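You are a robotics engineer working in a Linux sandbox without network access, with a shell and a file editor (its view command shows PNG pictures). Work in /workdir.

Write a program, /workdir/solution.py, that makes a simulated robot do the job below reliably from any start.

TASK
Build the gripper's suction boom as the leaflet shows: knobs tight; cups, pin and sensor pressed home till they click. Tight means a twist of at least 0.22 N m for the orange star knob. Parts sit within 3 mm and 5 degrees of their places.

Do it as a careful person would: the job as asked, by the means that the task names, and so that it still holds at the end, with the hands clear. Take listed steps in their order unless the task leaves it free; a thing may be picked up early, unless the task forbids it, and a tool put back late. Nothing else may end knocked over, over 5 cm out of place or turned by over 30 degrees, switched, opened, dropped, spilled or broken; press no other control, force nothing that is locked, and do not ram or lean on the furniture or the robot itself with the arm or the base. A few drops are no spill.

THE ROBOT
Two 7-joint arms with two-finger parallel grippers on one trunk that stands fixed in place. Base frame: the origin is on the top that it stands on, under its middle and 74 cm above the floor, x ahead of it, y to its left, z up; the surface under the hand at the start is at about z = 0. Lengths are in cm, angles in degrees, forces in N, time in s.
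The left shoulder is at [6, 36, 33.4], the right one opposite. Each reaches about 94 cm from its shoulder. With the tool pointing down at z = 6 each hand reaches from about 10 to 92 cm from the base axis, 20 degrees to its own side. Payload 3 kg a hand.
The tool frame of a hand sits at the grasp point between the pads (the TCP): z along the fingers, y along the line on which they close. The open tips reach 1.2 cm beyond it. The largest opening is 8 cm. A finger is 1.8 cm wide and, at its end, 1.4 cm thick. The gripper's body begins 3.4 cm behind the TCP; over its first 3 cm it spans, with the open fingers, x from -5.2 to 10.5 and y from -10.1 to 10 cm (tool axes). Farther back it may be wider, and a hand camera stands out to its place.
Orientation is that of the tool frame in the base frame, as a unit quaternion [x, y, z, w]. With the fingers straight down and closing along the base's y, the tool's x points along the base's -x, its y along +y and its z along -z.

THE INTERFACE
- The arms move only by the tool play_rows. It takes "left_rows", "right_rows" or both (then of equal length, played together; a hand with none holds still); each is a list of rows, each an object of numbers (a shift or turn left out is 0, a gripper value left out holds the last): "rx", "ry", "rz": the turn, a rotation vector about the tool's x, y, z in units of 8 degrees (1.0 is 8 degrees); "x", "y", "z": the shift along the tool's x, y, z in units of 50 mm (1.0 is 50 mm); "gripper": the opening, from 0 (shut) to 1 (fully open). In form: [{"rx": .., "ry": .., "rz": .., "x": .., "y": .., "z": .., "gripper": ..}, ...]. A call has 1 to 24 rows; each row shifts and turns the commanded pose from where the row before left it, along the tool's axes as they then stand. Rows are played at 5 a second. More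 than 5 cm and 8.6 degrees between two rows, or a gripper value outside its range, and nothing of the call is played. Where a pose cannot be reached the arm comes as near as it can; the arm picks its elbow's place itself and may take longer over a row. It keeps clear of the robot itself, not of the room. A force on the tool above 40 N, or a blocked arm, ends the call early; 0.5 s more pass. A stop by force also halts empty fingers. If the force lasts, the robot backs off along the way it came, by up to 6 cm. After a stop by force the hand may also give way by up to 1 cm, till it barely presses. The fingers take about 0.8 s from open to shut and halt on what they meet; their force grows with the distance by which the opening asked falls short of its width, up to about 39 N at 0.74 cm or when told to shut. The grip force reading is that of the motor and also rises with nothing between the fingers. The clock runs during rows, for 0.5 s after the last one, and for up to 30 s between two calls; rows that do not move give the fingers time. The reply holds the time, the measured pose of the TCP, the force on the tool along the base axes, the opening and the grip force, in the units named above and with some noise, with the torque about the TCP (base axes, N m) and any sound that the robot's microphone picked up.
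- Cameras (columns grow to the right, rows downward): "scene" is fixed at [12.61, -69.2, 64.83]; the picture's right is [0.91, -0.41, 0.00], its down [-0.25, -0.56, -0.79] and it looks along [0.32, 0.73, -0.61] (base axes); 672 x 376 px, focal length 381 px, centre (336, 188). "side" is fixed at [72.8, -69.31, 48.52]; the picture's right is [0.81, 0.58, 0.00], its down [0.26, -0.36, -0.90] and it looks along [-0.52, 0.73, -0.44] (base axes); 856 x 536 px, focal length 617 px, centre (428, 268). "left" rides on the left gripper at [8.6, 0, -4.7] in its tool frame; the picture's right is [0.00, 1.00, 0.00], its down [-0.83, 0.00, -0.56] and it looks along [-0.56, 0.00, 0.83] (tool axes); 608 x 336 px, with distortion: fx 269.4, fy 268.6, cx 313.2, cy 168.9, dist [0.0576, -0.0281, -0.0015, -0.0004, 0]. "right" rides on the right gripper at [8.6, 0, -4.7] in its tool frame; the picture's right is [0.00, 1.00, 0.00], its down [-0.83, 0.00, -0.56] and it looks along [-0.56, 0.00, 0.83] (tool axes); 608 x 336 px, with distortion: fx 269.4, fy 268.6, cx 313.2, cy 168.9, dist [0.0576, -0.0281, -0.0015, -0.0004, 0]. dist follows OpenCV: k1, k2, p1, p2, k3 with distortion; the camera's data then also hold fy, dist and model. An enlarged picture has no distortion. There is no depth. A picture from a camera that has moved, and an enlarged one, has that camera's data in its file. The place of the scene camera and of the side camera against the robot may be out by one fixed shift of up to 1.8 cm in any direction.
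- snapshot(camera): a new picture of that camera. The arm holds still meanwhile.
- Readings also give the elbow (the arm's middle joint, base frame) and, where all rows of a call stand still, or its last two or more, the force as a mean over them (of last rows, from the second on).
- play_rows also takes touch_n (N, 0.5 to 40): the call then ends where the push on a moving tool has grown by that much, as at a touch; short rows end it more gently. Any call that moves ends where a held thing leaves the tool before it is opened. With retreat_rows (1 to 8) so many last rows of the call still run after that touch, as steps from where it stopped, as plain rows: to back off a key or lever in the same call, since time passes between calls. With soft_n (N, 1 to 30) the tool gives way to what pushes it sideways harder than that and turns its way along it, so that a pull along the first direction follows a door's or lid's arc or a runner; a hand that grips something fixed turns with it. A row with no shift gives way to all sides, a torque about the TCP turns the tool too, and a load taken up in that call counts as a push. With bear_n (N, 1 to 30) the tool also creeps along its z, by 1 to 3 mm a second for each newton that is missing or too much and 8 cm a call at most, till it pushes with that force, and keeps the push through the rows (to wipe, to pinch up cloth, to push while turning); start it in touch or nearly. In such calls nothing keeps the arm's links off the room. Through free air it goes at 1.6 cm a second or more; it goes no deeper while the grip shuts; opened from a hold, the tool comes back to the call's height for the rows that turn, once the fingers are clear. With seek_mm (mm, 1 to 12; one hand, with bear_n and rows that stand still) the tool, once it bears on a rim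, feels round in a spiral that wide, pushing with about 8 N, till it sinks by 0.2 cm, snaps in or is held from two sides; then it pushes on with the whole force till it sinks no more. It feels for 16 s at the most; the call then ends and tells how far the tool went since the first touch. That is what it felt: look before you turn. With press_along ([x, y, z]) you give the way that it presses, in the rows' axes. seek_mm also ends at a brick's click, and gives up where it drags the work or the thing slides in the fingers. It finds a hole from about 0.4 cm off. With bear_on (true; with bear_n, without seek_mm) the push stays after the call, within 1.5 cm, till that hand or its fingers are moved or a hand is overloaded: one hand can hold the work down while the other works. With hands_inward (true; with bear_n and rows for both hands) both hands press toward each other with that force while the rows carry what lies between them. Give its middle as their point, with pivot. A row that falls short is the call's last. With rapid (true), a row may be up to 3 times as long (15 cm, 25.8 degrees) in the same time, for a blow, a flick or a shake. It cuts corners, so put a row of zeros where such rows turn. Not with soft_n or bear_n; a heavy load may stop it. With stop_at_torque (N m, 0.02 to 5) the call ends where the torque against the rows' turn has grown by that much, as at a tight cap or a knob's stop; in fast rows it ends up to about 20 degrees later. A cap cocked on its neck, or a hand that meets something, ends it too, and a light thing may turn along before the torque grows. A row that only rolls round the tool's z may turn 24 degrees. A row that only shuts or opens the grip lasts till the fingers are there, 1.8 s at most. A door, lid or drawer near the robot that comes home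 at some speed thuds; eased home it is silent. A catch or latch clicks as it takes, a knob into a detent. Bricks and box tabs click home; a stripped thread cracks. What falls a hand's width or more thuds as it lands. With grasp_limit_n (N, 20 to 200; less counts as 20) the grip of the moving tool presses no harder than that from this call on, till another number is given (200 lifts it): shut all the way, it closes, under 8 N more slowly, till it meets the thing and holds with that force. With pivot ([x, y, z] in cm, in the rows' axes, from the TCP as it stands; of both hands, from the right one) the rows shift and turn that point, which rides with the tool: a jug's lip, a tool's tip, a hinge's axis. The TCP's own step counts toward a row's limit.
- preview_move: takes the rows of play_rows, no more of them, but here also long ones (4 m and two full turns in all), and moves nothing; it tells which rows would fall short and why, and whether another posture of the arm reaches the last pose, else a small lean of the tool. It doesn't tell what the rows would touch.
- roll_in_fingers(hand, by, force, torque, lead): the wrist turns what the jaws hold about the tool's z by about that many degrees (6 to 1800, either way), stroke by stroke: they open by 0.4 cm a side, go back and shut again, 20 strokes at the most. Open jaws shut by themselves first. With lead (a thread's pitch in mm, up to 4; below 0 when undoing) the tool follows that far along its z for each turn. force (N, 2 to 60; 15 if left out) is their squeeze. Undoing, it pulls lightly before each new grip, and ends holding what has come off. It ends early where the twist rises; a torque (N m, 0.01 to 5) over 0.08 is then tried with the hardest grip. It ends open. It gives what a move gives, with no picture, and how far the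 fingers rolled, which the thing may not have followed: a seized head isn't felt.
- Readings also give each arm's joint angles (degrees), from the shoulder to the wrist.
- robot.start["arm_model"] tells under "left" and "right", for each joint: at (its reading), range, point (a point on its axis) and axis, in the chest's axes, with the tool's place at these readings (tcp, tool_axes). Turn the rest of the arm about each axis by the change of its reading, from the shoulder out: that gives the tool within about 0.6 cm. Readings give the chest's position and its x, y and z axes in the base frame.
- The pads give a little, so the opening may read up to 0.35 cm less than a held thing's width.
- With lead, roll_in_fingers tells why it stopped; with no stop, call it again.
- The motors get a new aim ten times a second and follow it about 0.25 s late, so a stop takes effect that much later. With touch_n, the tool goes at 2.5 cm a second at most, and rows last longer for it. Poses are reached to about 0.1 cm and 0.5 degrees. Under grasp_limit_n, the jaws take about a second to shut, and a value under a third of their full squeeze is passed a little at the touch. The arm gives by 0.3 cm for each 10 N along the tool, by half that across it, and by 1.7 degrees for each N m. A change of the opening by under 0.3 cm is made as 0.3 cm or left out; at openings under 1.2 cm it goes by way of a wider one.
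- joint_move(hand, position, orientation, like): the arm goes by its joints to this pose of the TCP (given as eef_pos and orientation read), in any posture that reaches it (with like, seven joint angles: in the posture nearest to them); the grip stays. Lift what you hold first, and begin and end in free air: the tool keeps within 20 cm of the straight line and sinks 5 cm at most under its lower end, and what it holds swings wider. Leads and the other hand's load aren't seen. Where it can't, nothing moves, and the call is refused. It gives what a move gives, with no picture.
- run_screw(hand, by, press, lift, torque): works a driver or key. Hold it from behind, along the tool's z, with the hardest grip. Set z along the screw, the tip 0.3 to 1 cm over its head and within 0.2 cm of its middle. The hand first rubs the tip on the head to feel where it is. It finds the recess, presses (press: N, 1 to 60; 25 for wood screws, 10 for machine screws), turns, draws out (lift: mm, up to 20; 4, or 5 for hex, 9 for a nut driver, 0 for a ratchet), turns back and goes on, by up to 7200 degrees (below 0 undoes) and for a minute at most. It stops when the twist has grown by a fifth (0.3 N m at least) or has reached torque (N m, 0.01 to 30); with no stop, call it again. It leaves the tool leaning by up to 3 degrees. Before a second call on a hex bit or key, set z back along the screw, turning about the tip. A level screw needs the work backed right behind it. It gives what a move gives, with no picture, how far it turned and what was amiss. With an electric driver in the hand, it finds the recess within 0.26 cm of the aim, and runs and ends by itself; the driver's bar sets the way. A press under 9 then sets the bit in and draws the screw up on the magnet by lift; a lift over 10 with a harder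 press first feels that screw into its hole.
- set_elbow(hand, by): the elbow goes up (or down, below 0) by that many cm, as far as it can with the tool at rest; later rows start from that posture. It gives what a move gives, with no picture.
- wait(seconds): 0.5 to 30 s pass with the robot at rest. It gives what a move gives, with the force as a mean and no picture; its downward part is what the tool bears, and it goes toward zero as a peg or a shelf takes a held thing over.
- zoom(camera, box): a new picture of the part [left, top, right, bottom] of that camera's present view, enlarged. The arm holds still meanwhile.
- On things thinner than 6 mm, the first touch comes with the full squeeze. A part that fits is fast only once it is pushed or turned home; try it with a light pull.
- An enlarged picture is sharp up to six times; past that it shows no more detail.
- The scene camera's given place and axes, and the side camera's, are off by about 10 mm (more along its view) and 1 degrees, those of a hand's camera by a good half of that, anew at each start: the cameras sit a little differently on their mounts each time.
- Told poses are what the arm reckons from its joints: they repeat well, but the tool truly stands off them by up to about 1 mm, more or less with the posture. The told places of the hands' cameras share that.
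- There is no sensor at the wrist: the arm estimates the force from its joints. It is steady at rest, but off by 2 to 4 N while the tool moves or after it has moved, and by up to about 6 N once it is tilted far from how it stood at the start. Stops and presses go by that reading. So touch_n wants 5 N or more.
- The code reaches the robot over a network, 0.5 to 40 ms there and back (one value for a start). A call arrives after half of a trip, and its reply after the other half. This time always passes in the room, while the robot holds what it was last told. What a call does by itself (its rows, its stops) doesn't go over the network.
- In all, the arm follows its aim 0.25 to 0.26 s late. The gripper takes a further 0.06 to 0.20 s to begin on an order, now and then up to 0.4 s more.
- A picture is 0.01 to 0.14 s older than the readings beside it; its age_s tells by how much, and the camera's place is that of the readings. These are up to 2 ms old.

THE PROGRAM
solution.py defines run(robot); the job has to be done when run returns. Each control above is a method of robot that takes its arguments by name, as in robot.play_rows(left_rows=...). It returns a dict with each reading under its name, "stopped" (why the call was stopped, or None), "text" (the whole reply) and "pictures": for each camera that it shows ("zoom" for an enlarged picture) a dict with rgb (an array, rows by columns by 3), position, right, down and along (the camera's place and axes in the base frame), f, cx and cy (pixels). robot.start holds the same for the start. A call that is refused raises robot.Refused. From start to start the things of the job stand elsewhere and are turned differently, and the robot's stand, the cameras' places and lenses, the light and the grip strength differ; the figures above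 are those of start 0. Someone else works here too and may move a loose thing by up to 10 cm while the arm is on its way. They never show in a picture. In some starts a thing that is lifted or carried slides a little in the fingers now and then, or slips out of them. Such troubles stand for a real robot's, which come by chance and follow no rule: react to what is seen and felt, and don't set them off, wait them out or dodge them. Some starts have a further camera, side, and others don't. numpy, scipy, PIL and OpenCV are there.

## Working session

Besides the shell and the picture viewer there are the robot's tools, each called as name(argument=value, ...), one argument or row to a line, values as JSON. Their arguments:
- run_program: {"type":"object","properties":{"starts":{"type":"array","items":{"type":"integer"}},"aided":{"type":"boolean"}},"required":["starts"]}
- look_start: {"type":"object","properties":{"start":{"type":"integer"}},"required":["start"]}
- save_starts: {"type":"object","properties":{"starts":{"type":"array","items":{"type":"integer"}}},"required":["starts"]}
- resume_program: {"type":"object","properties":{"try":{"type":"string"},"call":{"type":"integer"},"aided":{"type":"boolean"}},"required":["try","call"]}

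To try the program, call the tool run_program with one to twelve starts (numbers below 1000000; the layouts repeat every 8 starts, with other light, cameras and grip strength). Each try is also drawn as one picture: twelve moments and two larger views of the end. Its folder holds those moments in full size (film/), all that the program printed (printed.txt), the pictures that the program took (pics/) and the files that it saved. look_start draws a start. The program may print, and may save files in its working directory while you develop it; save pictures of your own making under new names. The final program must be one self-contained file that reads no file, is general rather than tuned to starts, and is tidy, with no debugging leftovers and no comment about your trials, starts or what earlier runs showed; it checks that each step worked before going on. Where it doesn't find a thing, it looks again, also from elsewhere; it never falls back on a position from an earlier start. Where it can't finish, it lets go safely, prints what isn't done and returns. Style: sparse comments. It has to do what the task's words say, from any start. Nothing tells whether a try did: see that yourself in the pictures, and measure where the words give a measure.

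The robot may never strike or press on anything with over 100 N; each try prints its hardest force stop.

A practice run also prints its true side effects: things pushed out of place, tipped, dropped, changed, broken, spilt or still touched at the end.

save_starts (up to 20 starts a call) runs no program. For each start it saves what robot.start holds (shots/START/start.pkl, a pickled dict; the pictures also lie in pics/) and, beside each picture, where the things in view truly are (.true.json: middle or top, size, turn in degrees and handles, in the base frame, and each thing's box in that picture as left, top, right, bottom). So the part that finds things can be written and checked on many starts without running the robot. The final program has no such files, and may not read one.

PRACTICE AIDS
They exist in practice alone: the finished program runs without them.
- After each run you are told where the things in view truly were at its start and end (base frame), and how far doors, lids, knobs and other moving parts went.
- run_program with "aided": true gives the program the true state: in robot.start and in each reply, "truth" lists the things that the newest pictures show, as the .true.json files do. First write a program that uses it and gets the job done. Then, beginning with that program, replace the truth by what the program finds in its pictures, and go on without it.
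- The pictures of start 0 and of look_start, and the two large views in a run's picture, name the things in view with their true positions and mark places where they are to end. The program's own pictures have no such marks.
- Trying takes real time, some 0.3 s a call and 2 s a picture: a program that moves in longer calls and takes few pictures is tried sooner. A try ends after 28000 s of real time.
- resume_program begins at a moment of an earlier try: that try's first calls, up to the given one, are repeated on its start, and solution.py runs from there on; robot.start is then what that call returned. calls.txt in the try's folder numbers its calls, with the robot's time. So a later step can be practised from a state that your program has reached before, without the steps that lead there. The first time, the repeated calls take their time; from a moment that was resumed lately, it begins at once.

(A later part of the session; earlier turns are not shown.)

```bash
cd /workdir; cat dev/p2_vision.py dev/p3_motion.py
```

```text
# ---------------------------------------------------------------- pictures

HUES = {'red': (-3, 11), 'orange': (22, 12), 'yellow': (56, 22), 'blue': (222, 26)}
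RAY_STEPS = np.r_[np.geomspace(0.006, 0.3, 28), np.linspace(0.32, 0.9, 30)]


def ramp(value, low, high):
    return np.clip((value - low) / (high - low), 0, 1)


class Picture:
    """An undistorted picture of a hand camera with its colour and edge maps."""

    def __init__(self, data, hand, tool, opening):
        self.rgb, self.f = data['rgb'], data['f']
        self.centre = np.array([data['cx'], data['cy']], float)
        self.size = np.array(self.rgb.shape[1::-1])
        self.hand, self.tool = hand, tool
        self.fingers = fingers(tool, opening)
        self.maps = {}

    @property
    def camera(self):
        return self.tool @ self.hand.mount

    def project(self, points, camera=None):
        local = carried(inverse(self.camera if camera is None else camera), points)
        return local[..., :2] / np.maximum(local[..., 2:], 0.1) * self.f + self.centre

    def on_level(self, pixels, z):
        eye = self.camera
        rays = np.c_[(np.atleast_2d(pixels) - self.centre) / self.f, np.ones(len(np.atleast_2d(pixels)))] @ eye[:3, :3].T
        return eye[:3, 3] + rays * (z - eye[2, 3]) / np.minimum(rays[:, 2:], -0.05)

    def shows(self, points, things):
        """Which of the points lie in the picture with none of the things in front."""
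        pixels = self.project(points)
        seen = ((pixels > 3) & (pixels < self.size - 4)).all(1)
        rays = points[seen, None] + (self.camera[:3, 3] - points[seen, None]) * RAY_STEPS[:, None]
        seen[seen] = distance([*self.fingers, *things], rays, 0.0).min(1, initial=0) > -0.02
        return seen

    def colour(self, name, blur=0):
        """How surely each pixel has that colour, from 0 to 1."""
        if (name, blur) in self.maps:
            return self.maps[name, blur]
        if blur:
            value = cv2.GaussianBlur(self.colour(name), (0, 0), blur)
        else:
            rgb = cv2.GaussianBlur(self.rgb.astype(np.float32), (0, 0), 0.9)
            hue, saturation, bright = cv2.split(cv2.cvtColor(rgb, cv2.COLOR_RGB2HSV))
            red, green, blue = cv2.split(np.log(rgb + 12))
            greenness = green - (red + blue) / 2
            if name in HUES:
                middle, half = HUES[name]
                value = ramp(np.abs(wrap(hue - middle)), half + 4, half - 4) * ramp(bright, 20, 40)
                value *= ramp(saturation, 0.5, 0.62) if name == 'blue' else ramp(saturation, 0.28, 0.45)
            else:
                value = ramp(greenness, 0.17, 0.09) * ramp(saturation * bright, 85, 55) * ramp(red - blue, 0.6, 0.4)
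                value *= ramp(bright, 150, 100) if name == 'black' else ramp(bright, 35, 70)
        self.maps[name, blur] = value
        return value

    def slopes(self, blur):
        """Colour gradients, scaled so that every clear edge peaks at about 1."""
        if ('slopes', blur) not in self.maps:
            smooth = cv2.GaussianBlur(np.sqrt(self.rgb.astype(np.float32) + 4), (0, 0), blur)
            gx, gy = (cv2.Sobel(smooth, -1, k, 1 - k, scale=(blur + 0.6) / 8) for k in (1, 0))
            peak = cv2.dilate(np.sqrt((gx ** 2 + gy ** 2).sum(2)), np.ones((2 * blur + 7, 2 * blur + 7)))
            gain = 1 / np.sqrt(cv2.blur(peak, (3, 3)) ** 2 + 0.5 ** 2)[..., None]
            self.maps['slopes', blur] = gx * gain, gy * gain
        return self.maps['slopes', blur]

    def silhouette(self, things, grow):
        mask = np.zeros(self.rgb.shape[:2], np.uint8)
        for thing in things:
            for piece in thing.pieces:
                points = carried(thing.pose, skin(piece, 1.0))
                points = points[carried(inverse(self.camera), points)[:, 2] > 1]
                if len(points):
                    cv2.fillConvexPoly(mask, cv2.convexHull(self.project(points).round().astype(np.int32)), 1)
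        return cv2.dilate(mask, np.ones((2 * grow + 1, 2 * grow + 1), np.uint8)) > 0


def sample(image, pixels):
    return cv2.remap(image, pixels.astype(np.float32), None, cv2.INTER_LINEAR, borderMode=cv2.BORDER_REPLICATE)


def edges_of(thing, eye, spacing):
    """Points and directions of the thing's edges and of its outline as seen from eye."""
    eye = carried(inverse(thing.pose), eye)
    points, directions = [], []
    for piece in thing.pieces:
        for z in {piece.z0, piece.z1}:
            ring, along = rim(piece, z, spacing)
            for other in thing.pieces:
                if piece.hu and other.hu and other.colour == piece.colour and other is not piece:
                    apart = piece_distance(other, ring) > 0.01
                    ring, along = ring[apart], along[apart]
            points.append(ring)
            directions.append(along)
        height = piece.z1 - piece.z0
        if height and not piece.lobes:
            if piece.hu:
                feet = tops = [(a * piece.hu, b * piece.hv) for a in (-1, 1) for b in (-1, 1)]
            else:
                u, v = eye[0] - piece.u, eye[1] - piece.v
                cosine = (piece.r0 + (piece.r1 - piece.r0) * (eye[2] - piece.z0) / height) / (math.hypot(u, v) + 1e-6)
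                angles = [math.atan2(v, u) + s * math.acos(cosine) for s in (-1, 1)] if abs(cosine) < 1 else []
                feet, tops = ([(r * math.cos(a), r * math.sin(a)) for a in angles] for r in (piece.r0, piece.r1))
            count = math.ceil(height / spacing)
            for foot, top in zip(feet, tops):
                foot, top = np.r_[foot, piece.z0], np.r_[top, piece.z1]
                points.append(foot + (piece.u, piece.v, 0) + np.outer(np.arange(count) + 0.5, top - foot) / count)
                directions.append(np.tile(top - foot, (count, 1)))
    directions = np.vstack(directions) @ thing.pose[:3, :3].T
    return carried(thing.pose, np.vstack(points)), directions / np.linalg.norm(directions, axis=1, keepdims=True)


@lru_cache(None)
def paint(pieces, spacing):
    """For each colour, points just under the surface of the pieces that have it."""
    result = {}
    for piece in pieces:
        if piece.colour and piece.z1 > piece.z0:
            inset = min(0.15, (piece.z1 - piece.z0) / 3)
            core = piece._replace(z0=piece.z0 + inset, z1=piece.z1 - inset, **{
                name: getattr(piece, name) - inset for name in ('hu', 'hv', 'r0', 'r1') if getattr(piece, name)})
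            points = skin(core, spacing)
            for mark in pieces:
                if mark.z1 == mark.z0:
                    points = points[piece_distance(mark._replace(z0=-9, z1=99), points) > 0.05]
            result.setdefault(piece.colour, []).append(points)
    return {colour: np.vstack(points) for colour, points in result.items()}


class Template:
    """The edges and colours that a picture should show of some things."""

    def __init__(self, picture, things, others):
        self.picture = picture
        everything = [*things, *others]
        spacing = round(0.08 * math.sqrt(extent(things)), 2)
        points, directions = map(np.vstack, zip(*(edges_of(t, picture.camera[:3, 3], spacing) for t in things)))
        seen = picture.shows(points, everything)
        self.edges, self.directions = points[seen], directions[seen]
        self.colours, self.count, self.grain = [], 0, 2.5 * spacing
        for thing in things:
            for colour, points in paint(thing.pieces, self.grain).items():
                points = carried(thing.pose, points)
                rest = tuple(piece for piece in thing.pieces if piece.colour != colour)
                cover = [t for t in everything if t is not thing] + ([Thing('', thing.pose, rest)] if rest else [])
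                points = points[picture.shows(points, cover)]
                if len(points):
                    self.colours.append((colour, points))
                    self.count += len(points)
        self.length = len(self.edges) * spacing
        self.scale = picture.f / np.linalg.norm(things[0].middle() - picture.camera[:3, 3])

    def match(self, motions, blur):
        """For each motion of the things, the shares of edge and of colour that the picture bears out."""
        picture = self.picture
        poses = (inverse(picture.camera) @ motions).astype(np.float32)

        def pixels(points):
            local = points.astype(np.float32) @ poses[:, :3, :3].transpose(0, 2, 1) + poses[:, None, :3, 3]
            return local[..., :2] / np.maximum(local[..., 2:], 0.1) * np.float32(picture.f) + np.float32(picture.centre)

        at = pixels(self.edges)
        along = pixels(self.edges + 0.1 * self.directions) - at
        along /= np.linalg.norm(along, axis=2, keepdims=True) + 1e-6
        gx, gy = (sample(slope, at) for slope in picture.slopes(blur))
        across = np.linalg.norm(gx * along[..., 1:] - gy * along[..., :1], axis=2)
        strength = np.maximum(across - np.linalg.norm(gx * along[..., :1] + gy * along[..., 1:], axis=2), 0)
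        edge = (strength ** 1.5).mean(1)
        if not self.count:
            return edge, edge * 0 + 1
        return edge, sum(sample(picture.colour(c, blur), pixels(p)).sum(1) for c, p in self.colours) / self.count


Fit = namedtuple('Fit', 'motion edge colour length')


def fit(things, pictures, others, spread, pivot=None, rounds=10, tries=250):
    """Finds the rigid motion of the things, within spread about the pivot, that matches the pictures best."""
    pivot = frame(*things[0].middle()) if pivot is None else pivot
    spread = np.array(spread, float)
    free = np.flatnonzero(spread)
    lever = spread * np.repeat([1, math.radians(extent(things) / 3)], 3)
    rng = np.random.default_rng(0)

    def motions(draws):
        deltas = np.zeros((len(draws), 6))
        deltas[:, free] = draws * spread[free]
        result = np.tile(np.eye(4), (len(draws), 1, 1))
        result[:, :3, :3] = Rotation.from_rotvec(deltas[:, 3:], degrees=True).as_matrix()
        result[:, :3, 3] = deltas[:, :3]
        return pivot @ result @ inverse(pivot)

    mean, cover = np.zeros(len(free)), np.eye(len(free))
    for step in range(rounds):
        if step in (0, rounds // 2):
            start = motions(mean[None])[0]
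            moved = [thing.at(start @ thing.pose) for thing in things]
            templates = [Template(picture, moved, others) for picture in pictures]
            templates = [t for t in templates if len(t.edges) > 8]
            if not templates:
                return Fit(start, 0.0, 0.0, 0.0)
            weights = np.array([t.length for t in templates]) / sum(t.length for t in templates)
        draws = rng.multivariate_normal(mean, cover, tries * (2 if step == 0 else 1))
        draws[0] = mean
        trial = motions(draws) @ inverse(start)
        wander = (np.sqrt(np.diag(cover)) * lever[free]).max() * min(1.0, 2.5 - 2.5 * (step + 1) / rounds)
        score = -0.004 * (draws ** 2).sum(1)
        for template, weight in zip(templates, weights):
            blur = min((1, 2, 4, 8), key=lambda b: abs(b - 0.35 * wander * template.scale))
            edge, colour = template.match(trial, blur)
            score += weight * (edge + (0.6 if step < rounds // 2 else 0.2) * colour)
        best = draws[np.argsort(-score)[:tries // 10]]
        cover = 0.25 * cover + 0.9 * np.cov(best.T).reshape(cover.shape) + 0.3 * np.outer(*[best.mean(0) - mean] * 2)
        mean = best.mean(0)
    motion = motions(mean[None])
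    edge, colour = weights @ np.array([t.match(motion @ inverse(start), 1) for t in templates])[..., 0]
    return Fit(motion[0], float(edge), float(colour), sum(t.length for t in templates))


GRID = 0.4
AREA = (4, 70, -66, 74)


def sightings(thing, colour, pictures, known, yaws, least):
    """Poses on the table where the pictures, less the known things, have a patch of the thing's colour and form."""
    points = carried(thing.pose, paint(thing.pieces, GRID / 2)[colour])
    xs, ys = np.arange(*AREA[:2], GRID), np.arange(*AREA[2:], GRID)
    cells = np.stack(np.meshgrid(xs, ys, np.percentile(points[:, 2], 75), indexing='ij'), -1)[:, :, 0]
    total, count = np.zeros((2, len(xs), len(ys)), np.float32)
    for picture in pictures:
        pixels = picture.project(cells)
        valid = sample(1 - picture.silhouette([*picture.fingers, *known], 1).astype(np.float32), pixels)
        valid *= ((pixels > 0) & (pixels < picture.size - 1)).all(2)
        total += valid * sample(picture.colour(colour), pixels)
        count += valid
    share = total / np.maximum(count, 0.5)
    half = math.ceil(np.abs(points[:, :2]).max() * 1.2 / GRID) + 5
    scores = []
    for yaw in yaws:
        body = np.zeros((2 * half + 1, 2 * half + 1), np.float32)
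        body[tuple(np.round(carried(frame(yaw=yaw), points)[:, :2] / GRID).astype(int).T + half)] = 1
        halo = cv2.dilate(body, np.ones((7, 7))) - cv2.dilate(body, np.ones((3, 3)))
        scores.append(cv2.filter2D(share, -1, body / body.sum() - 0.8 * halo / halo.sum(), borderType=cv2.BORDER_CONSTANT))
    best = np.max(scores, 0)
    peaks = np.argwhere((best >= cv2.dilate(best, np.ones((7, 7)))) & (best > least))
    peaks = sorted(peaks, key=lambda peak: -best[tuple(peak)])
    turn = np.argmax(scores, 0)
    return [(float(best[i, j]), frame(xs[i], ys[j], 0, yaws[turn[i, j]]) @ thing.pose) for i, j in peaks]


def dark_spots(picture, width):
    """Middles of the dark round spots that are about width pixels wide."""
    grey = cv2.GaussianBlur(picture.rgb.astype(np.float32).mean(2), (0, 0), 0.7)
    size = int(1.2 * width) * 2 + 1
    ground = cv2.morphologyEx(grey, cv2.MORPH_CLOSE, cv2.getStructuringElement(cv2.MORPH_ELLIPSE, (size, size)))
    _, _, stats, middles = cv2.connectedComponentsWithStats((grey < 0.55 * ground).astype(np.uint8))
    left, top, wide, high, area = stats.T
    good = (area > 0.3 * width ** 2) & (area < 1.6 * width ** 2) & (area > 0.66 * wide * high)
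    good &= (left > 1) & (top > 1) & (left + wide < picture.size[0] - 1) & (top + high < picture.size[1] - 1)
    return middles[good]


# ---------------------------------------------------------------- one arm

FULL_OPENING = 8.0
CAMERA_TILT = 34.0
WRIST, WRIST_OFFSET = 20.7, 8.8


def axes_of(data):
    u, _, v = np.linalg.svd(np.c_[data['right'], data['down'], data['along']])
    return u @ v


def between(a, b, step, swing=8.0):
    """Poses on the straight way from a to b, without a."""
    turn = turn_between(a, b)
    count = max(1, math.ceil(gap(a, b) / step - 1e-6), math.ceil(np.linalg.norm(turn) / swing - 1e-6))
    return [pose_of(a[:3, 3] + share * (b[:3, 3] - a[:3, 3]), (a @ twist(np.r_[0, 0, 0, share * turn]))[:3, :3])
            for share in np.arange(1, count + 1) / count]


def through(poses, step):
    return [pose for a, b in zip(poses, poses[1:]) for pose in between(a, b, step)]


class Hand:
    def __init__(self, robot, side):
        self.robot, self.side = robot, side
        self.outward = 1 if side == 'left' else -1
        self.reply = robot.start
        self.shoulder = np.add(robot.start['chest position'], robot.start['arm_model'][side]['point'][0]).tolist()
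        self.lens = robot.start['pictures'][side]
        self.told_mount = inverse(self.pose) @ pose_of(self.lens['position'], axes_of(self.lens))
        self.mount = self.told_mount
        self.aim = self.pose
        self.load = None

    def reading(self, name):
        return self.reply[f'{self.side}_{name}']

    @property
    def pose(self):
        return pose_of(self.reading('eef_pos'), Rotation.from_quat(self.reading('orientation')).as_matrix())

    @property
    def opening(self):
        return self.reading('opening')

    def rows(self, poses):
        rows = []
        for a, b in zip([self.aim, *poses], poses):
            values = np.r_[carried(inverse(a), b[:3, 3]) / 5, turn_between(a, b) / 8]
            rows.append(dict(zip(('x', 'y', 'z', 'rx', 'ry', 'rz'), values.tolist())))
        return rows

    def play(self, poses, opening=None, rest=1, **options):
        """Plays the poses as rows and tells whether they ran to their end."""
        poses = [*poses, *[poses[-1]] * rest]
        for first in range(0, len(poses), 24):
            part = poses[first:first + 24]
            rows = self.rows(part)
            if opening is not None and first == 0:
                rows[0]['gripper'] = min(1.0, opening / FULL_OPENING)
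            self.reply = self.robot.play_rows(**{self.side + '_rows': rows}, **options)
            pose = self.pose
            if self.reply['stopped'] or 'out of reach' in self.reply['text']:
                self.aim = pose
                return False
            self.aim = part[-1]
        return True

    def go(self, poses, step=3.0, **options):
        """Moves through free air, and corrects the reckoning of the commanded pose by the measured one."""
        if not self.play(through([self.aim, *poses], step), **options):
            raise Trouble(f"the {self.side} hand was stopped: {self.reply['stopped'] or 'out of reach'}")
        error = np.r_[carried(inverse(self.aim), self.pose[:3, 3]), turn_between(self.aim, self.pose)]
        self.aim = self.aim @ twist(0.3 * error)

    def feel(self, pose, step, force=6.0):
        """Moves toward the pose and tells whether the hand met something."""
        return not self.play(between(self.aim, pose, step), rest=0, touch_n=force)

    def grip(self, opening, **options):
        self.play([self.aim], opening, rest=2, **options)

    def reaches(self, poses):
        picks = np.unique(np.linspace(0, len(poses) - 1, 24).round().astype(int))
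        try:
            reply = self.robot.preview_move(**{self.side + '_rows': self.rows([poses[k] for k in picks])})
        except self.robot.Refused:
            return False
        return 'fall short' not in reply['text']

    def bearing(self, pose):
        """The pose's heading from the shoulder, and the tool's roll against that heading."""
        (xx, yx, _, x), (xy, yy, _, y) = pose[:2].tolist()
        heading = math.degrees(math.atan2(y - self.shoulder[1], x - self.shoulder[0]))
        middle = -45 * self.outward
        return heading, middle + wrap(math.degrees(math.atan2(-xy - yx, yy - xx)) - heading - middle)

    def polar(self, pose):
        """Radius, heading and height about the shoulder, and the tool's roll and lean against that heading."""
        heading, roll = self.bearing(pose)
        up = frame(yaw=-heading)[:3, :3] @ -pose[:3, 2]
        swing = np.array([-up[1], up[0]]) * math.degrees(math.acos(np.clip(up[2], -1, 1))) / (math.hypot(*up[:2]) + 1e-12)
        return np.array([math.dist(pose[:2, 3], self.shoulder[:2]), heading, pose[2, 3], roll, *swing])

    def from_polar(self, radius, heading, z, roll=0.0, swing_x=0.0, swing_y=0.0):
        return frame(*self.shoulder[:2], z, heading) @ twist([radius, 0, 0, swing_x, swing_y, 0]) @ frame(yaw=roll) @ DOWN

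    def arc(self, a, b):
        """Poses from a to b that keep off the shoulder and inside the range of the last joint."""
        start, end = self.polar(a), self.polar(b)
        change = np.abs(end - start)
        count = math.ceil(max(gap(a, b) / 5, (change[1] + change[3] + change[4:].sum()) / 15, 1))
        return [self.from_polar(*(start + (end - start) * k / count)) for k in range(1, count)] + [b]

    def strain(self, pose):
        """How awkward the pose is for the arm; infinite where it is out of the question."""
        heading, roll = self.bearing(pose)
        cos, sin = math.cos(math.radians(heading)), math.sin(math.radians(heading))
        (dx, x), (dy, y), (dz, z) = pose[:3, 2:].tolist()
        outward = dx * cos + dy * sin
        offset = WRIST_OFFSET / (math.hypot(dz, outward) + 1e-9)
        wrist = (x - WRIST * dx + offset * dz * cos, y - WRIST * dy + offset * dz * sin, z - WRIST * dz - offset * outward)
        span = math.dist(wrist, self.shoulder)
        roll = abs(roll + 45 * self.outward)
        if not 16.5 < span < 71 or roll > 160 or abs(heading) > 110:
            return math.inf
        return (max(0, 23 - span) * 0.6 + max(0, span - 58) * 0.15 + max(0, roll - 115) * 0.06 + roll * 0.002
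                + max(0, -heading * self.outward - 70) * 0.1)

    def picture(self, things=None, border=1.0):
        """A picture of the things, enlarged, or of the whole view."""
        size = np.array(self.lens['rgb'].shape[1::-1], float)
        middle, half = size / 2, size / 2
        if things:
            local = carried(inverse(self.pose @ self.mount), np.vstack([thing.points(1.0) for thing in things]))
            depth = np.maximum(local[:, 2:], 3.0)
            pixels = local[:, :2] / depth * self.lens['f'] + (self.lens['cx'], self.lens['cy'])
            pad = border * self.lens['f'] / np.median(depth)
            low, high = np.clip([pixels.min(0) - pad, pixels.max(0) + pad], 0, size)
            half = size / 2 * np.clip(((high - low) / size).max(), 0.2, 1)
            middle = np.clip((low + high) / 2, half, size - half)
        reply = self.robot.zoom(camera=self.side, box=np.r_[middle - half, middle + half].round().astype(int).tolist())
        data = reply['pictures']['zoom']
        tool = pose_of(self.reading('eef_pos'), axes_of(data) @ self.told_mount[:3, :3].T)
        return Picture(data, self, tool, self.opening)

    def viewing(self, point, span, yaw, tilt=-CAMERA_TILT):
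        """The tool pose from which the camera looks at the point."""
        pose = frame(yaw=yaw, pitch=-tilt) @ DOWN
        return shifted(pose, *(np.asarray(point) - carried(pose @ self.mount, (0, 0, span))))
```

```bash
cd /workdir; cat dev/p4_world.py dev/p5_plan.py
```

```text
# ---------------------------------------------------------------- what is where

COLOURS = {'block': 'red', 'cup': 'blue', 'knob': 'orange', 'spring': 'yellow', 'arm': 'black'}
COUNTS = {'arm': 3, 'block': 1, 'knob': 4, 'spring': 3, 'cup': 3, 'sensor': 1, 'pin': 1}
SYMMETRY = {'arm': 360, 'block': 360, 'knob': 60}


def on_table(shift, turn):
    return shift, shift, 0, 0, 0, turn


def move(things, motion):
    for thing in things:
        thing.pose = motion @ thing.pose


def best_views(pictures, thing, count=3):
    """The pictures that show most of the thing, those from straight above first."""
    def worth(picture):
        eye = picture.camera[:3, 3] - thing.middle()
        return picture.shows(thing.points(2.5), []).mean() * (eye[2] / np.linalg.norm(eye)) ** 2

    return sorted(pictures, key=worth, reverse=True)[:count] if len(pictures) > count else pictures


def best_fit(guesses, pictures, others, spread, finalists=2):
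    """Fits each group of things in guesses, and gives the group that matches best with its fit."""
    pictures = best_views(pictures, guesses[0][0])

    def run(groups, **effort):
        results = [(group, fit(group, pictures, others, spread, **effort)) for group in groups]
        for group, result in results:
            move(group, result.motion)
        return sorted(results, key=lambda item: -item[1].edge - 0.4 * item[1].colour)

    if len(guesses) > finalists:
        guesses = [group for group, _ in run(guesses, rounds=5, tries=120)[:finalists]]
    return run(guesses)[0]


def both_ways(things):
    middle = frame(*things[0].middle())
    return [things, [thing.at(middle @ frame(yaw=180) @ inverse(middle) @ thing.pose) for thing in things]]


def variants(thing):
    """The thing, and the turns of it that look much the same."""
    symmetry = SYMMETRY.get(thing.kind)
    if symmetry == 360:
        return both_ways([thing.at(thing.pose)])
    return [[thing.at(thing.pose @ frame(yaw=yaw))] for yaw in ((0, symmetry / 2) if symmetry else (0,))]


def calibrate(hand, pictures, boom):
    """Finds how the hand's camera truly sits, and the boom's pose, from the holes in the boom's top."""
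    holes = np.array([(0, v, 7.0) for v in HOLES])
    spots = [dark_spots(p, 0.7 * p.f / (p.camera[2, 3] - 7) * abs(p.camera[2, 2])) for p in pictures]
    start, mount = boom.pose, hand.mount
    slack = np.array([1, 1, 1.5, 1, 1, 1, 5, 5, 5])

    def place(x):
        hand.mount, boom.pose = mount @ twist(x[:6]), start @ frame(x[6], x[7], 0, x[8])

    def misses(x, pairs):
        place(x)
        errors = [(p.project(carried(boom.pose, holes[k])) - at).ravel() * (p.camera[2, 3] - 7) / p.f
                  for p, (k, at) in zip(pictures, pairs)]
        return np.concatenate([*errors, 0.05 * x / slack])

    x = np.zeros(9)
    for tolerance in (1.2, 0.6, 0.25):
        pairs = []
        for picture, found in zip(pictures, spots):
            apart = np.linalg.norm(picture.on_level(found, 7)[:, None] - carried(boom.pose, holes), axis=2)
            near = apart.min(1) < tolerance
            pairs.append((apart.argmin(1)[near], found[near]))
        x = least_squares(misses, x, args=(pairs,), loss='soft_l1', f_scale=0.04).x
        errors = misses(x, pairs)[:-9]
    return len(errors) // 2, float(np.sqrt(np.mean(errors ** 2))) if len(errors) else math.inf


class World:
    def __init__(self, hands):
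        self.fixed = [Thing('base', frame(*hand.shoulder[:2])) for hand in hands] + [Thing('pole', frame())]
        self.loose, self.fitted = [], []
        self.boom = self.leaflet = self.rack = None

    def things(self, *left_out):
        return [thing for thing in self.fixed + self.fitted + self.loose if thing not in left_out]

    def around(self, *left_out):
        return Obstacles(self.things(*left_out))

    def find_boom(self, pictures):
        for _, pose in sightings(Thing('boom', frame()), 'grey', pictures, self.fixed, range(-90, 90, 2), 0.35)[:3]:
            (boom,), result = best_fit(both_ways([Thing('boom', pose)]), pictures, self.fixed, on_table(1.2, 1.5))
            log('boom', xyy(boom.pose), result[1:])
            if result.edge > 0.12 and result.colour > 0.55:
                self.boom = boom
                self.fixed.append(boom)
                return

    def find_leaflet(self, pictures):
        sill = Thing('leaflet', frame(), (box(0, 5, -21, 21, 0, 4, 'grey'),))
        guesses = [[Thing('leaflet', shifted(pose, z=0.3) @ frame(pitch=30))]
                   for _, pose in sightings(sill, 'grey', pictures, self.fixed, range(-40, 41, 4), 0.15)[:6]]
        if guesses:
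            (leaflet,), result = best_fit(guesses, pictures, self.fixed, on_table(2.5, 5))
            log('leaflet', xyy(leaflet.pose), result[1:])
            if result.edge > 0.12 and result.colour > 0.55:
                self.leaflet = leaflet
                self.fixed.append(leaflet)

    def find_rack(self, pictures):
        for _, pose in sightings(Thing('sensor', frame(z=0.5)), 'orange', pictures, self.things(), [0], 0.1)[:3]:
            guesses = []
            for yaw in range(0, 360, 45):
                rack = shifted(pose, z=-0.5) @ frame(yaw=yaw) @ frame(-3)
                guesses.append([Thing('sensor', pose), Thing('pin', rack @ frame(-3, 0, 0.5)), Thing('rack', rack)])
            (sensor, pin, rack), result = best_fit(guesses, pictures, self.things(), on_table(0.8, 15))
            log('rack', xyy(rack.pose), result[1:])
            if result.edge > 0.12 and result.colour > 0.55:
                self.rack = rack
                self.fixed.append(rack)
                self.loose += [sensor, pin]
                return

    def in_bounds(self, thing):
        u, v, _ = carried(inverse(self.boom.pose), thing.middle())
        return abs(u) < 36 and abs(v) < 60

    def count(self, kind):
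        return sum(thing.kind == kind for thing in self.loose + self.fitted)

    def forget_gone(self, picture):
        """Drops the loose things that are not where the picture should show them."""
        for thing in list(self.loose):
            if thing.kind in COLOURS:
                template = Template(picture, [thing], self.things(thing))
                whole = len(paint(thing.pieces, template.grain)[COLOURS[thing.kind]])
                if template.count > 0.5 * whole and template.match(np.eye(4)[None], 1)[1][0] < 0.4:
                    log('GONE', thing.kind, xyy(thing.pose))
                    self.loose.remove(thing)

    def find_loose(self, pictures, kinds=COLOURS):
        for kind in kinds:
            symmetry = SYMMETRY.get(kind, 0)
            rest = Thing(kind, frame(z=0.8 * (kind == 'cup')))
            yaws = range(0, 360, 10) if symmetry == 360 else [0]
            for score, pose in sightings(rest, COLOURS[kind], pictures, self.things(), yaws, 0.25)[:10]:
                guess = Thing(kind, pose)
                if distance(self.things(), guess.middle()) < 0.3 or not self.in_bounds(guess):
                    continue
                guesses = variants(guess)
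                (thing,), result = best_fit(guesses, pictures, self.things(), on_table(0.9, 12 * bool(symmetry)))
                sound = distance(self.things(), thing.points()).min() > -0.7
                log(kind, xyy(thing.pose), round(score, 2), np.round(result[1:], 2), sound)
                if result.edge > 0.25 and result.colour > 0.45 and sound:
                    self.loose.append(thing)


# ---------------------------------------------------------------- planning

# A part is gripped at (u, 0, z) of its frame, where it has that width, with the hand turned by spin and tilted about
# the closing line. A skew lets the closing jaws swing the part round; stroke is the turn of one grip on a knob.
Grasp = namedtuple('Grasp', 'u z width spin tilt skew stroke cost final roll', defaults=(0,))
Plan = namedtuple('Plan', 'cost hand part grasp way seat')
NO_PLAN = Plan(math.inf, *[None] * 5)
ROUND = {'spring': (2.4, 1.95), 'cup': (2.5, 4.1), 'sensor': (5.9, 1.8), 'pin': (7.2, 1.4)}
HOVER = {'arm': 5.0, 'block': 5.0, 'knob': 3.0, 'spring': 5.8, 'cup': 2.6, 'sensor': 3.0, 'pin': 3.0}
APPROACH = 6.0
DETOUR = 1.0


@lru_cache(None)
def grasps(kind):
    result, spins = [], range(0, 360, 15)
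    for tilt in (0, -12, 12, -24, 24, -35, 35, -45):
        if kind == 'block':
            result += [Grasp(u, 2.6 if u else 3.2, 3.6, spin, tilt, skew, 0, abs(u) / 8 + abs(skew) / 15, True)
                       for u in (0, -3.5, 3.5, -5.3, 5.3) for spin in (0, 180) for skew in (0, -15, 15, -30, 30)]
        elif kind == 'knob':
            ways = [(2.3, 0, 0, False), (2.8, 0, 0.5, False)] if tilt else [(2.3, 180, 0, True), (2.3, 120, 0.4, True),
                                                                           (2.3, 60, 1.4, True), (2.8, 0, 0.5, False)]
            result += [Grasp(0, z, 2.97, spin, tilt, skew, stroke, cost + abs(skew) / 40, final)
                       for spin in spins[::4] for skew in (0, -10, 10, -20, 20) for z, stroke, cost, final in ways]
        elif kind == 'arm':
            result += [Grasp(5, 5.0, 1.2, spin, tilt, 0, 0, 0, not spin) for spin in spins]
        else:
            result += [Grasp(0, *ROUND[kind], spin, tilt, 0, 0, 0, True) for spin in spins]
    return result


# Shut fingers pressed on top of the block, to drag it.
PRESSES = [Grasp(u, 3.0, 0, spin, tilt, 0, 0, abs(u) / 4, False, roll)
           for u in (0, -1.9, 1.9) for spin in range(0, 360, 15) for tilt in (0, -12, -24) for roll in (0, -14, 14)]


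@lru_cache(None)
def held_at(grasp):
    pose = frame(grasp.u, 0, grasp.z, grasp.spin, -grasp.tilt) @ twist([0, 0, 0, grasp.roll, 0, 0]) @ DOWN
    if grasp.width:
        return pose
    return pose @ frame(0.9 * np.sign(pose[2, 0].round(3)), 1.4 * np.sign(pose[2, 1].round(3)), -1.2)


def swung(pose, grasp, share=1.0):
    """The part's pose once the jaws have swung it by that share of the skew."""
    return pose @ frame(grasp.u, yaw=share * grasp.skew) @ frame(-grasp.u) if grasp.skew else pose


def pick_pose(pose, grasp):
    return swung(pose, grasp) @ held_at(grasp)


def wide(kind, grasp, picking=False):
    """The opening with which the fingers go round the part."""
    skew = math.radians(abs(grasp.skew)) * picking * (kind == 'block')
    width = (grasp.width + 2 * math.sin(skew)) / math.cos(skew)
    return width and width + {'cup': 2.2, 'knob': 1.2}.get(kind, 1.4)


def crowding(spare):
    return math.inf if spare < 0 else 2.5 * max(0.0, 0.8 - spare)


@lru_cache(None)
def alone(kind):
    return Obstacles([Thing(kind, frame(z=50))])


@lru_cache(None)
def slips_on(kind, grasp, way):
    """Whether the open hand, coming from that direction in the part's frame, keeps clear of the part itself."""
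    poses = [shifted(pick_pose(frame(z=50), grasp), *np.multiply(way, d)) for d in (0, 1, 2, 4, 6)]
    return alone(kind).room(poses, wide(kind, grasp, True)) > -0.15


def pick_cost(hand, part, grasp, around):
    """The cost of taking the part with this grasp, and the direction in which the hand comes and goes."""
    pose, opening = pick_pose(part.pose, grasp), wide(part.kind, grasp, True)
    cost = crowding(around.room([pose], opening))
    if cost == math.inf:
        return cost, None
    seated = part.points()[:, 2].min() > 0.3
    least = min(0.3, around.spare(part.pieces, [part.pose], False)) - 0.1
    if grasp.skew and around.spare(part.pieces, [swung(part.pose, grasp, k / 4) for k in range(1, 5)], False) < least:
        return math.inf, None
    for extra, way in enumerate([np.array([0, 0, 1.0])] + [-pose[:3, 2]] * (lean(pose) > 5 and not seated)):
        motions = [frame(*way * d) for d in (0.7, 1.5, 2.5, 4, APPROACH)]
        motions = np.array(motions + [shifted(motions[-1], z=z) for z in (3, 6)])
        total = max(cost, crowding(around.room(motions @ pose, opening)))
        if total < math.inf and (seated or around.spare(part.pieces, motions @ swung(part.pose, grasp), False) >= least):
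            if not grasp.width or slips_on(part.kind, grasp, tuple(np.round(way @ part.pose[:3, :3], 1))):
                return total + 0.3 * extra + hand.strain(motions[4] @ pose) / 2, way
    return math.inf, None


def place_poses(kind, grasp, seat, mounting):
    pose = seat @ held_at(grasp)
    poses = [shifted(pose, z=z) for z in (HOVER[kind] if mounting else 3.0, 1.5, 0)]
    return poses + [pose @ frame(yaw=yaw) for yaw in range(20, grasp.stroke * mounting + 1, 20)]


def place_cost(hand, kind, grasp, seat, around):
    """The cost of mounting a part on the seat with this grasp, and the seat turned as suits the hand best."""
    options = []
    for turn in (0,) if SYMMETRY.get(kind) == 360 else range(0, 360, 15):
        turned = seat @ frame(yaw=turn)
        poses = place_poses(kind, grasp, turned, True)
        options.append((max(hand.strain(pose) for pose in poses), turned, poses))
    best = (math.inf, seat)
    for strain, turned, poses in sorted(options, key=lambda option: option[0]):
        if strain >= best[0]:
            break
        cost = strain + 0.4 * crowding(around.room(poses, wide(kind, grasp)) + 0.1)
        if cost < best[0]:
            best = (cost, turned)
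    return best


def plans(hands, part, around, placing, choice):
    """Ways to take the part and set it down, the cheapest first; placing(hand, grasp) rates the latter."""
    options = []
    for grasp in choice:
        pose = pick_pose(part.pose, grasp)
        if pose[2, 2] < -0.6:
            options += [(hand.strain(pose) + lean(pose) / 30 + grasp.cost, hand, grasp, None) for hand in hands]
    queue = [(option[0], k, *option[1:]) for k, option in enumerate(options)]
    heapq.heapify(queue)
    while queue and queue[0][0] < math.inf:
        cost, k, hand, grasp, plan = heapq.heappop(queue)
        if plan:
            yield plan
            continue
        extra, way = pick_cost(hand, part, grasp, around)
        if extra < math.inf:
            alike = grasp._replace(skew=0, cost=0, spin=grasp.spin * (SYMMETRY.get(part.kind) == 360))
            more, seat = placing(hand, alike)
            if more < math.inf:
                plan = Plan(cost + extra + more, hand, part, grasp, way, seat @ frame(yaw=alike.spin - grasp.spin))
                heapq.heappush(queue, (plan.cost, k, hand, grasp, plan))


class Planner:
    """Plans how a part gets onto a seat: at once, or by way of a better spot on the table."""

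    def __init__(self, hands, world, part, seat, later=None):
        self.hands, self.boom, self.part = hands, world.boom, part
        self.around = world.around(part)
        self.later = later or self.around
        self.final = [grasp for grasp in grasps(part.kind) if grasp.final]
        self.mounting = lru_cache(None)(lambda hand, grasp: place_cost(hand, part.kind, grasp, seat, self.later))

    def direct(self, hands):
        return plans(hands, self.part, self.later, self.mounting, self.final)

    def onward(self, pose, detour=math.inf):
        """The cost of getting the part from the pose to the seat, with a further detour at that cost if need be."""
        def placing(hand, grasp):
            cost, seat = self.mounting(hand, grasp)
            return min(cost, detour), seat

        square = [grasp for grasp in self.final if not grasp.skew or self.part.kind != 'block']
        return DETOUR + next(plans(self.hands, self.part.at(pose), self.later, placing, square), NO_PLAN).cost

    @cached_property
    def spots(self):
        """Free places on the table, and the cost of getting there and on to the seat."""
        part = self.part
        grid = carried(self.boom.pose, np.mgrid[-18:21:2, -34:41:2, 0:1].reshape(3, -1).T)
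        things = list({*self.around.things, *self.later.things})
        free = distance(things, grid[:, None] + np.outer((1, 4, 7, 10), (0, 0, 1)), 14.0).min(1)
        free -= 1 + np.abs(part.at(frame()).points()[:, :2]).max()
        away = np.linalg.norm(grid - part.pose[:3, 3], axis=1)
        costs = np.where((free > 1.5) & (away > 2), away / 20 + 0.4 * np.maximum(0, 5 - free), math.inf)
        chosen, result = [], []
        for k in np.argsort(costs):
            if costs[k] < math.inf and len(chosen) < 8 and all(math.dist(grid[k], spot) > 6 for spot in chosen):
                chosen.append(grid[k])
                for turn in range(0, 360, 30):
                    if turn == 0 or SYMMETRY.get(part.kind) == 360:
                        onward = self.onward(frame(*grid[k], turn))
                    result.append((costs[k] + onward, frame(*grid[k], turn)))
        return sorted(result, key=lambda spot: spot[0])

    @cached_property
    def slides(self):
        """Places to which the part can be dragged, and the cost of getting on to the seat."""
        part, result = self.part, []
        least = min(0.4, self.around.spare(part.pieces, [part.pose], False)) - 0.1
        for turn in range(0, 360, 20):
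            for length in (2, 4, 6, 8):
                goal = part.pose @ frame(*carried(frame(yaw=turn), (length, 0, 0)))
                if self.around.spare(part.pieces, between(part.pose, goal, 0.7), False) < least:
                    break
                result.append((length / 10 + self.onward(goal, 5.0), goal))
        return sorted(result, key=lambda spot: spot[0])

    def placing(self, hand, grasp):
        best = (math.inf, None)
        for cost, goal in self.spots if grasp.width else self.slides:
            if cost >= best[0]:
                break
            if grasp.width:
                poses = place_poses(self.part.kind, grasp, goal, False)
            else:
                poses = [pose @ held_at(grasp) for pose in (*between(self.part.pose, goal, 1.5), shifted(goal, z=3))]
            cost += max(map(hand.strain, poses))
            if cost < best[0]:
                cost += crowding(self.around.room(poses, wide(self.part.kind, grasp)))
            if cost < best[0]:
                best = (cost, goal)
        return best

    def indirect(self, hands):
        choice = grasps(self.part.kind) + PRESSES * (self.part.kind == 'block')
        return plans(hands, self.part, self.around, lru_cache(None)(self.placing), choice)


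def route(hand, goal, around, opening):
    """Poses by which the hand and its load get to the goal clear of the things, or None."""
    start, load = hand.aim, hand.load

    def spare(poses):
        least = math.inf
        for first in range(0, len(poses), 4):
            some = np.array(poses[first:first + 4])
            least = min(least, around.room(some, opening))
            if load:
                least = min(least, around.spare(load.pieces, some @ inverse(start) @ load.pose))
        return least

    def eased(pose, z, ease):
        place = hand.polar(pose)
        place[2] = z
        while ease and place[0] < 40 and hand.strain(hand.from_polar(*place)) > 1:
            place[0] += 2
        return hand.from_polar(*place)

    floor = min(spare([start]), spare([goal]), 0.3) - 0.1
    top = max(start[2, 3], goal[2, 3])
    for lift in (None, 0, 3, 6, 10, 15, 22):
        for ease in (False, True):
            a, b = (start, goal) if lift is None else (eased(start, top + lift, ease), eased(goal, top + lift, ease))
            if ease and (lift is None or max(gap(a, shifted(start, z=a[2, 3] - start[2, 3])),
                                             gap(b, shifted(goal, z=b[2, 3] - goal[2, 3]))) < 0.1):
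                continue
            across = hand.arc(a, b)
            if max(map(hand.strain, [a, *across])) == math.inf or spare(through([a, *across], 2.0)) < 1.2:
                continue
            poses = [*([a] if gap(start, a) > 0.01 else []), *across, *([goal] if gap(b, goal) > 0.01 else [])]
            if spare(through([start, a], 1.5) + through([b, goal], 1.5)) >= floor and hand.reaches(poses):
                return poses
    return None
```

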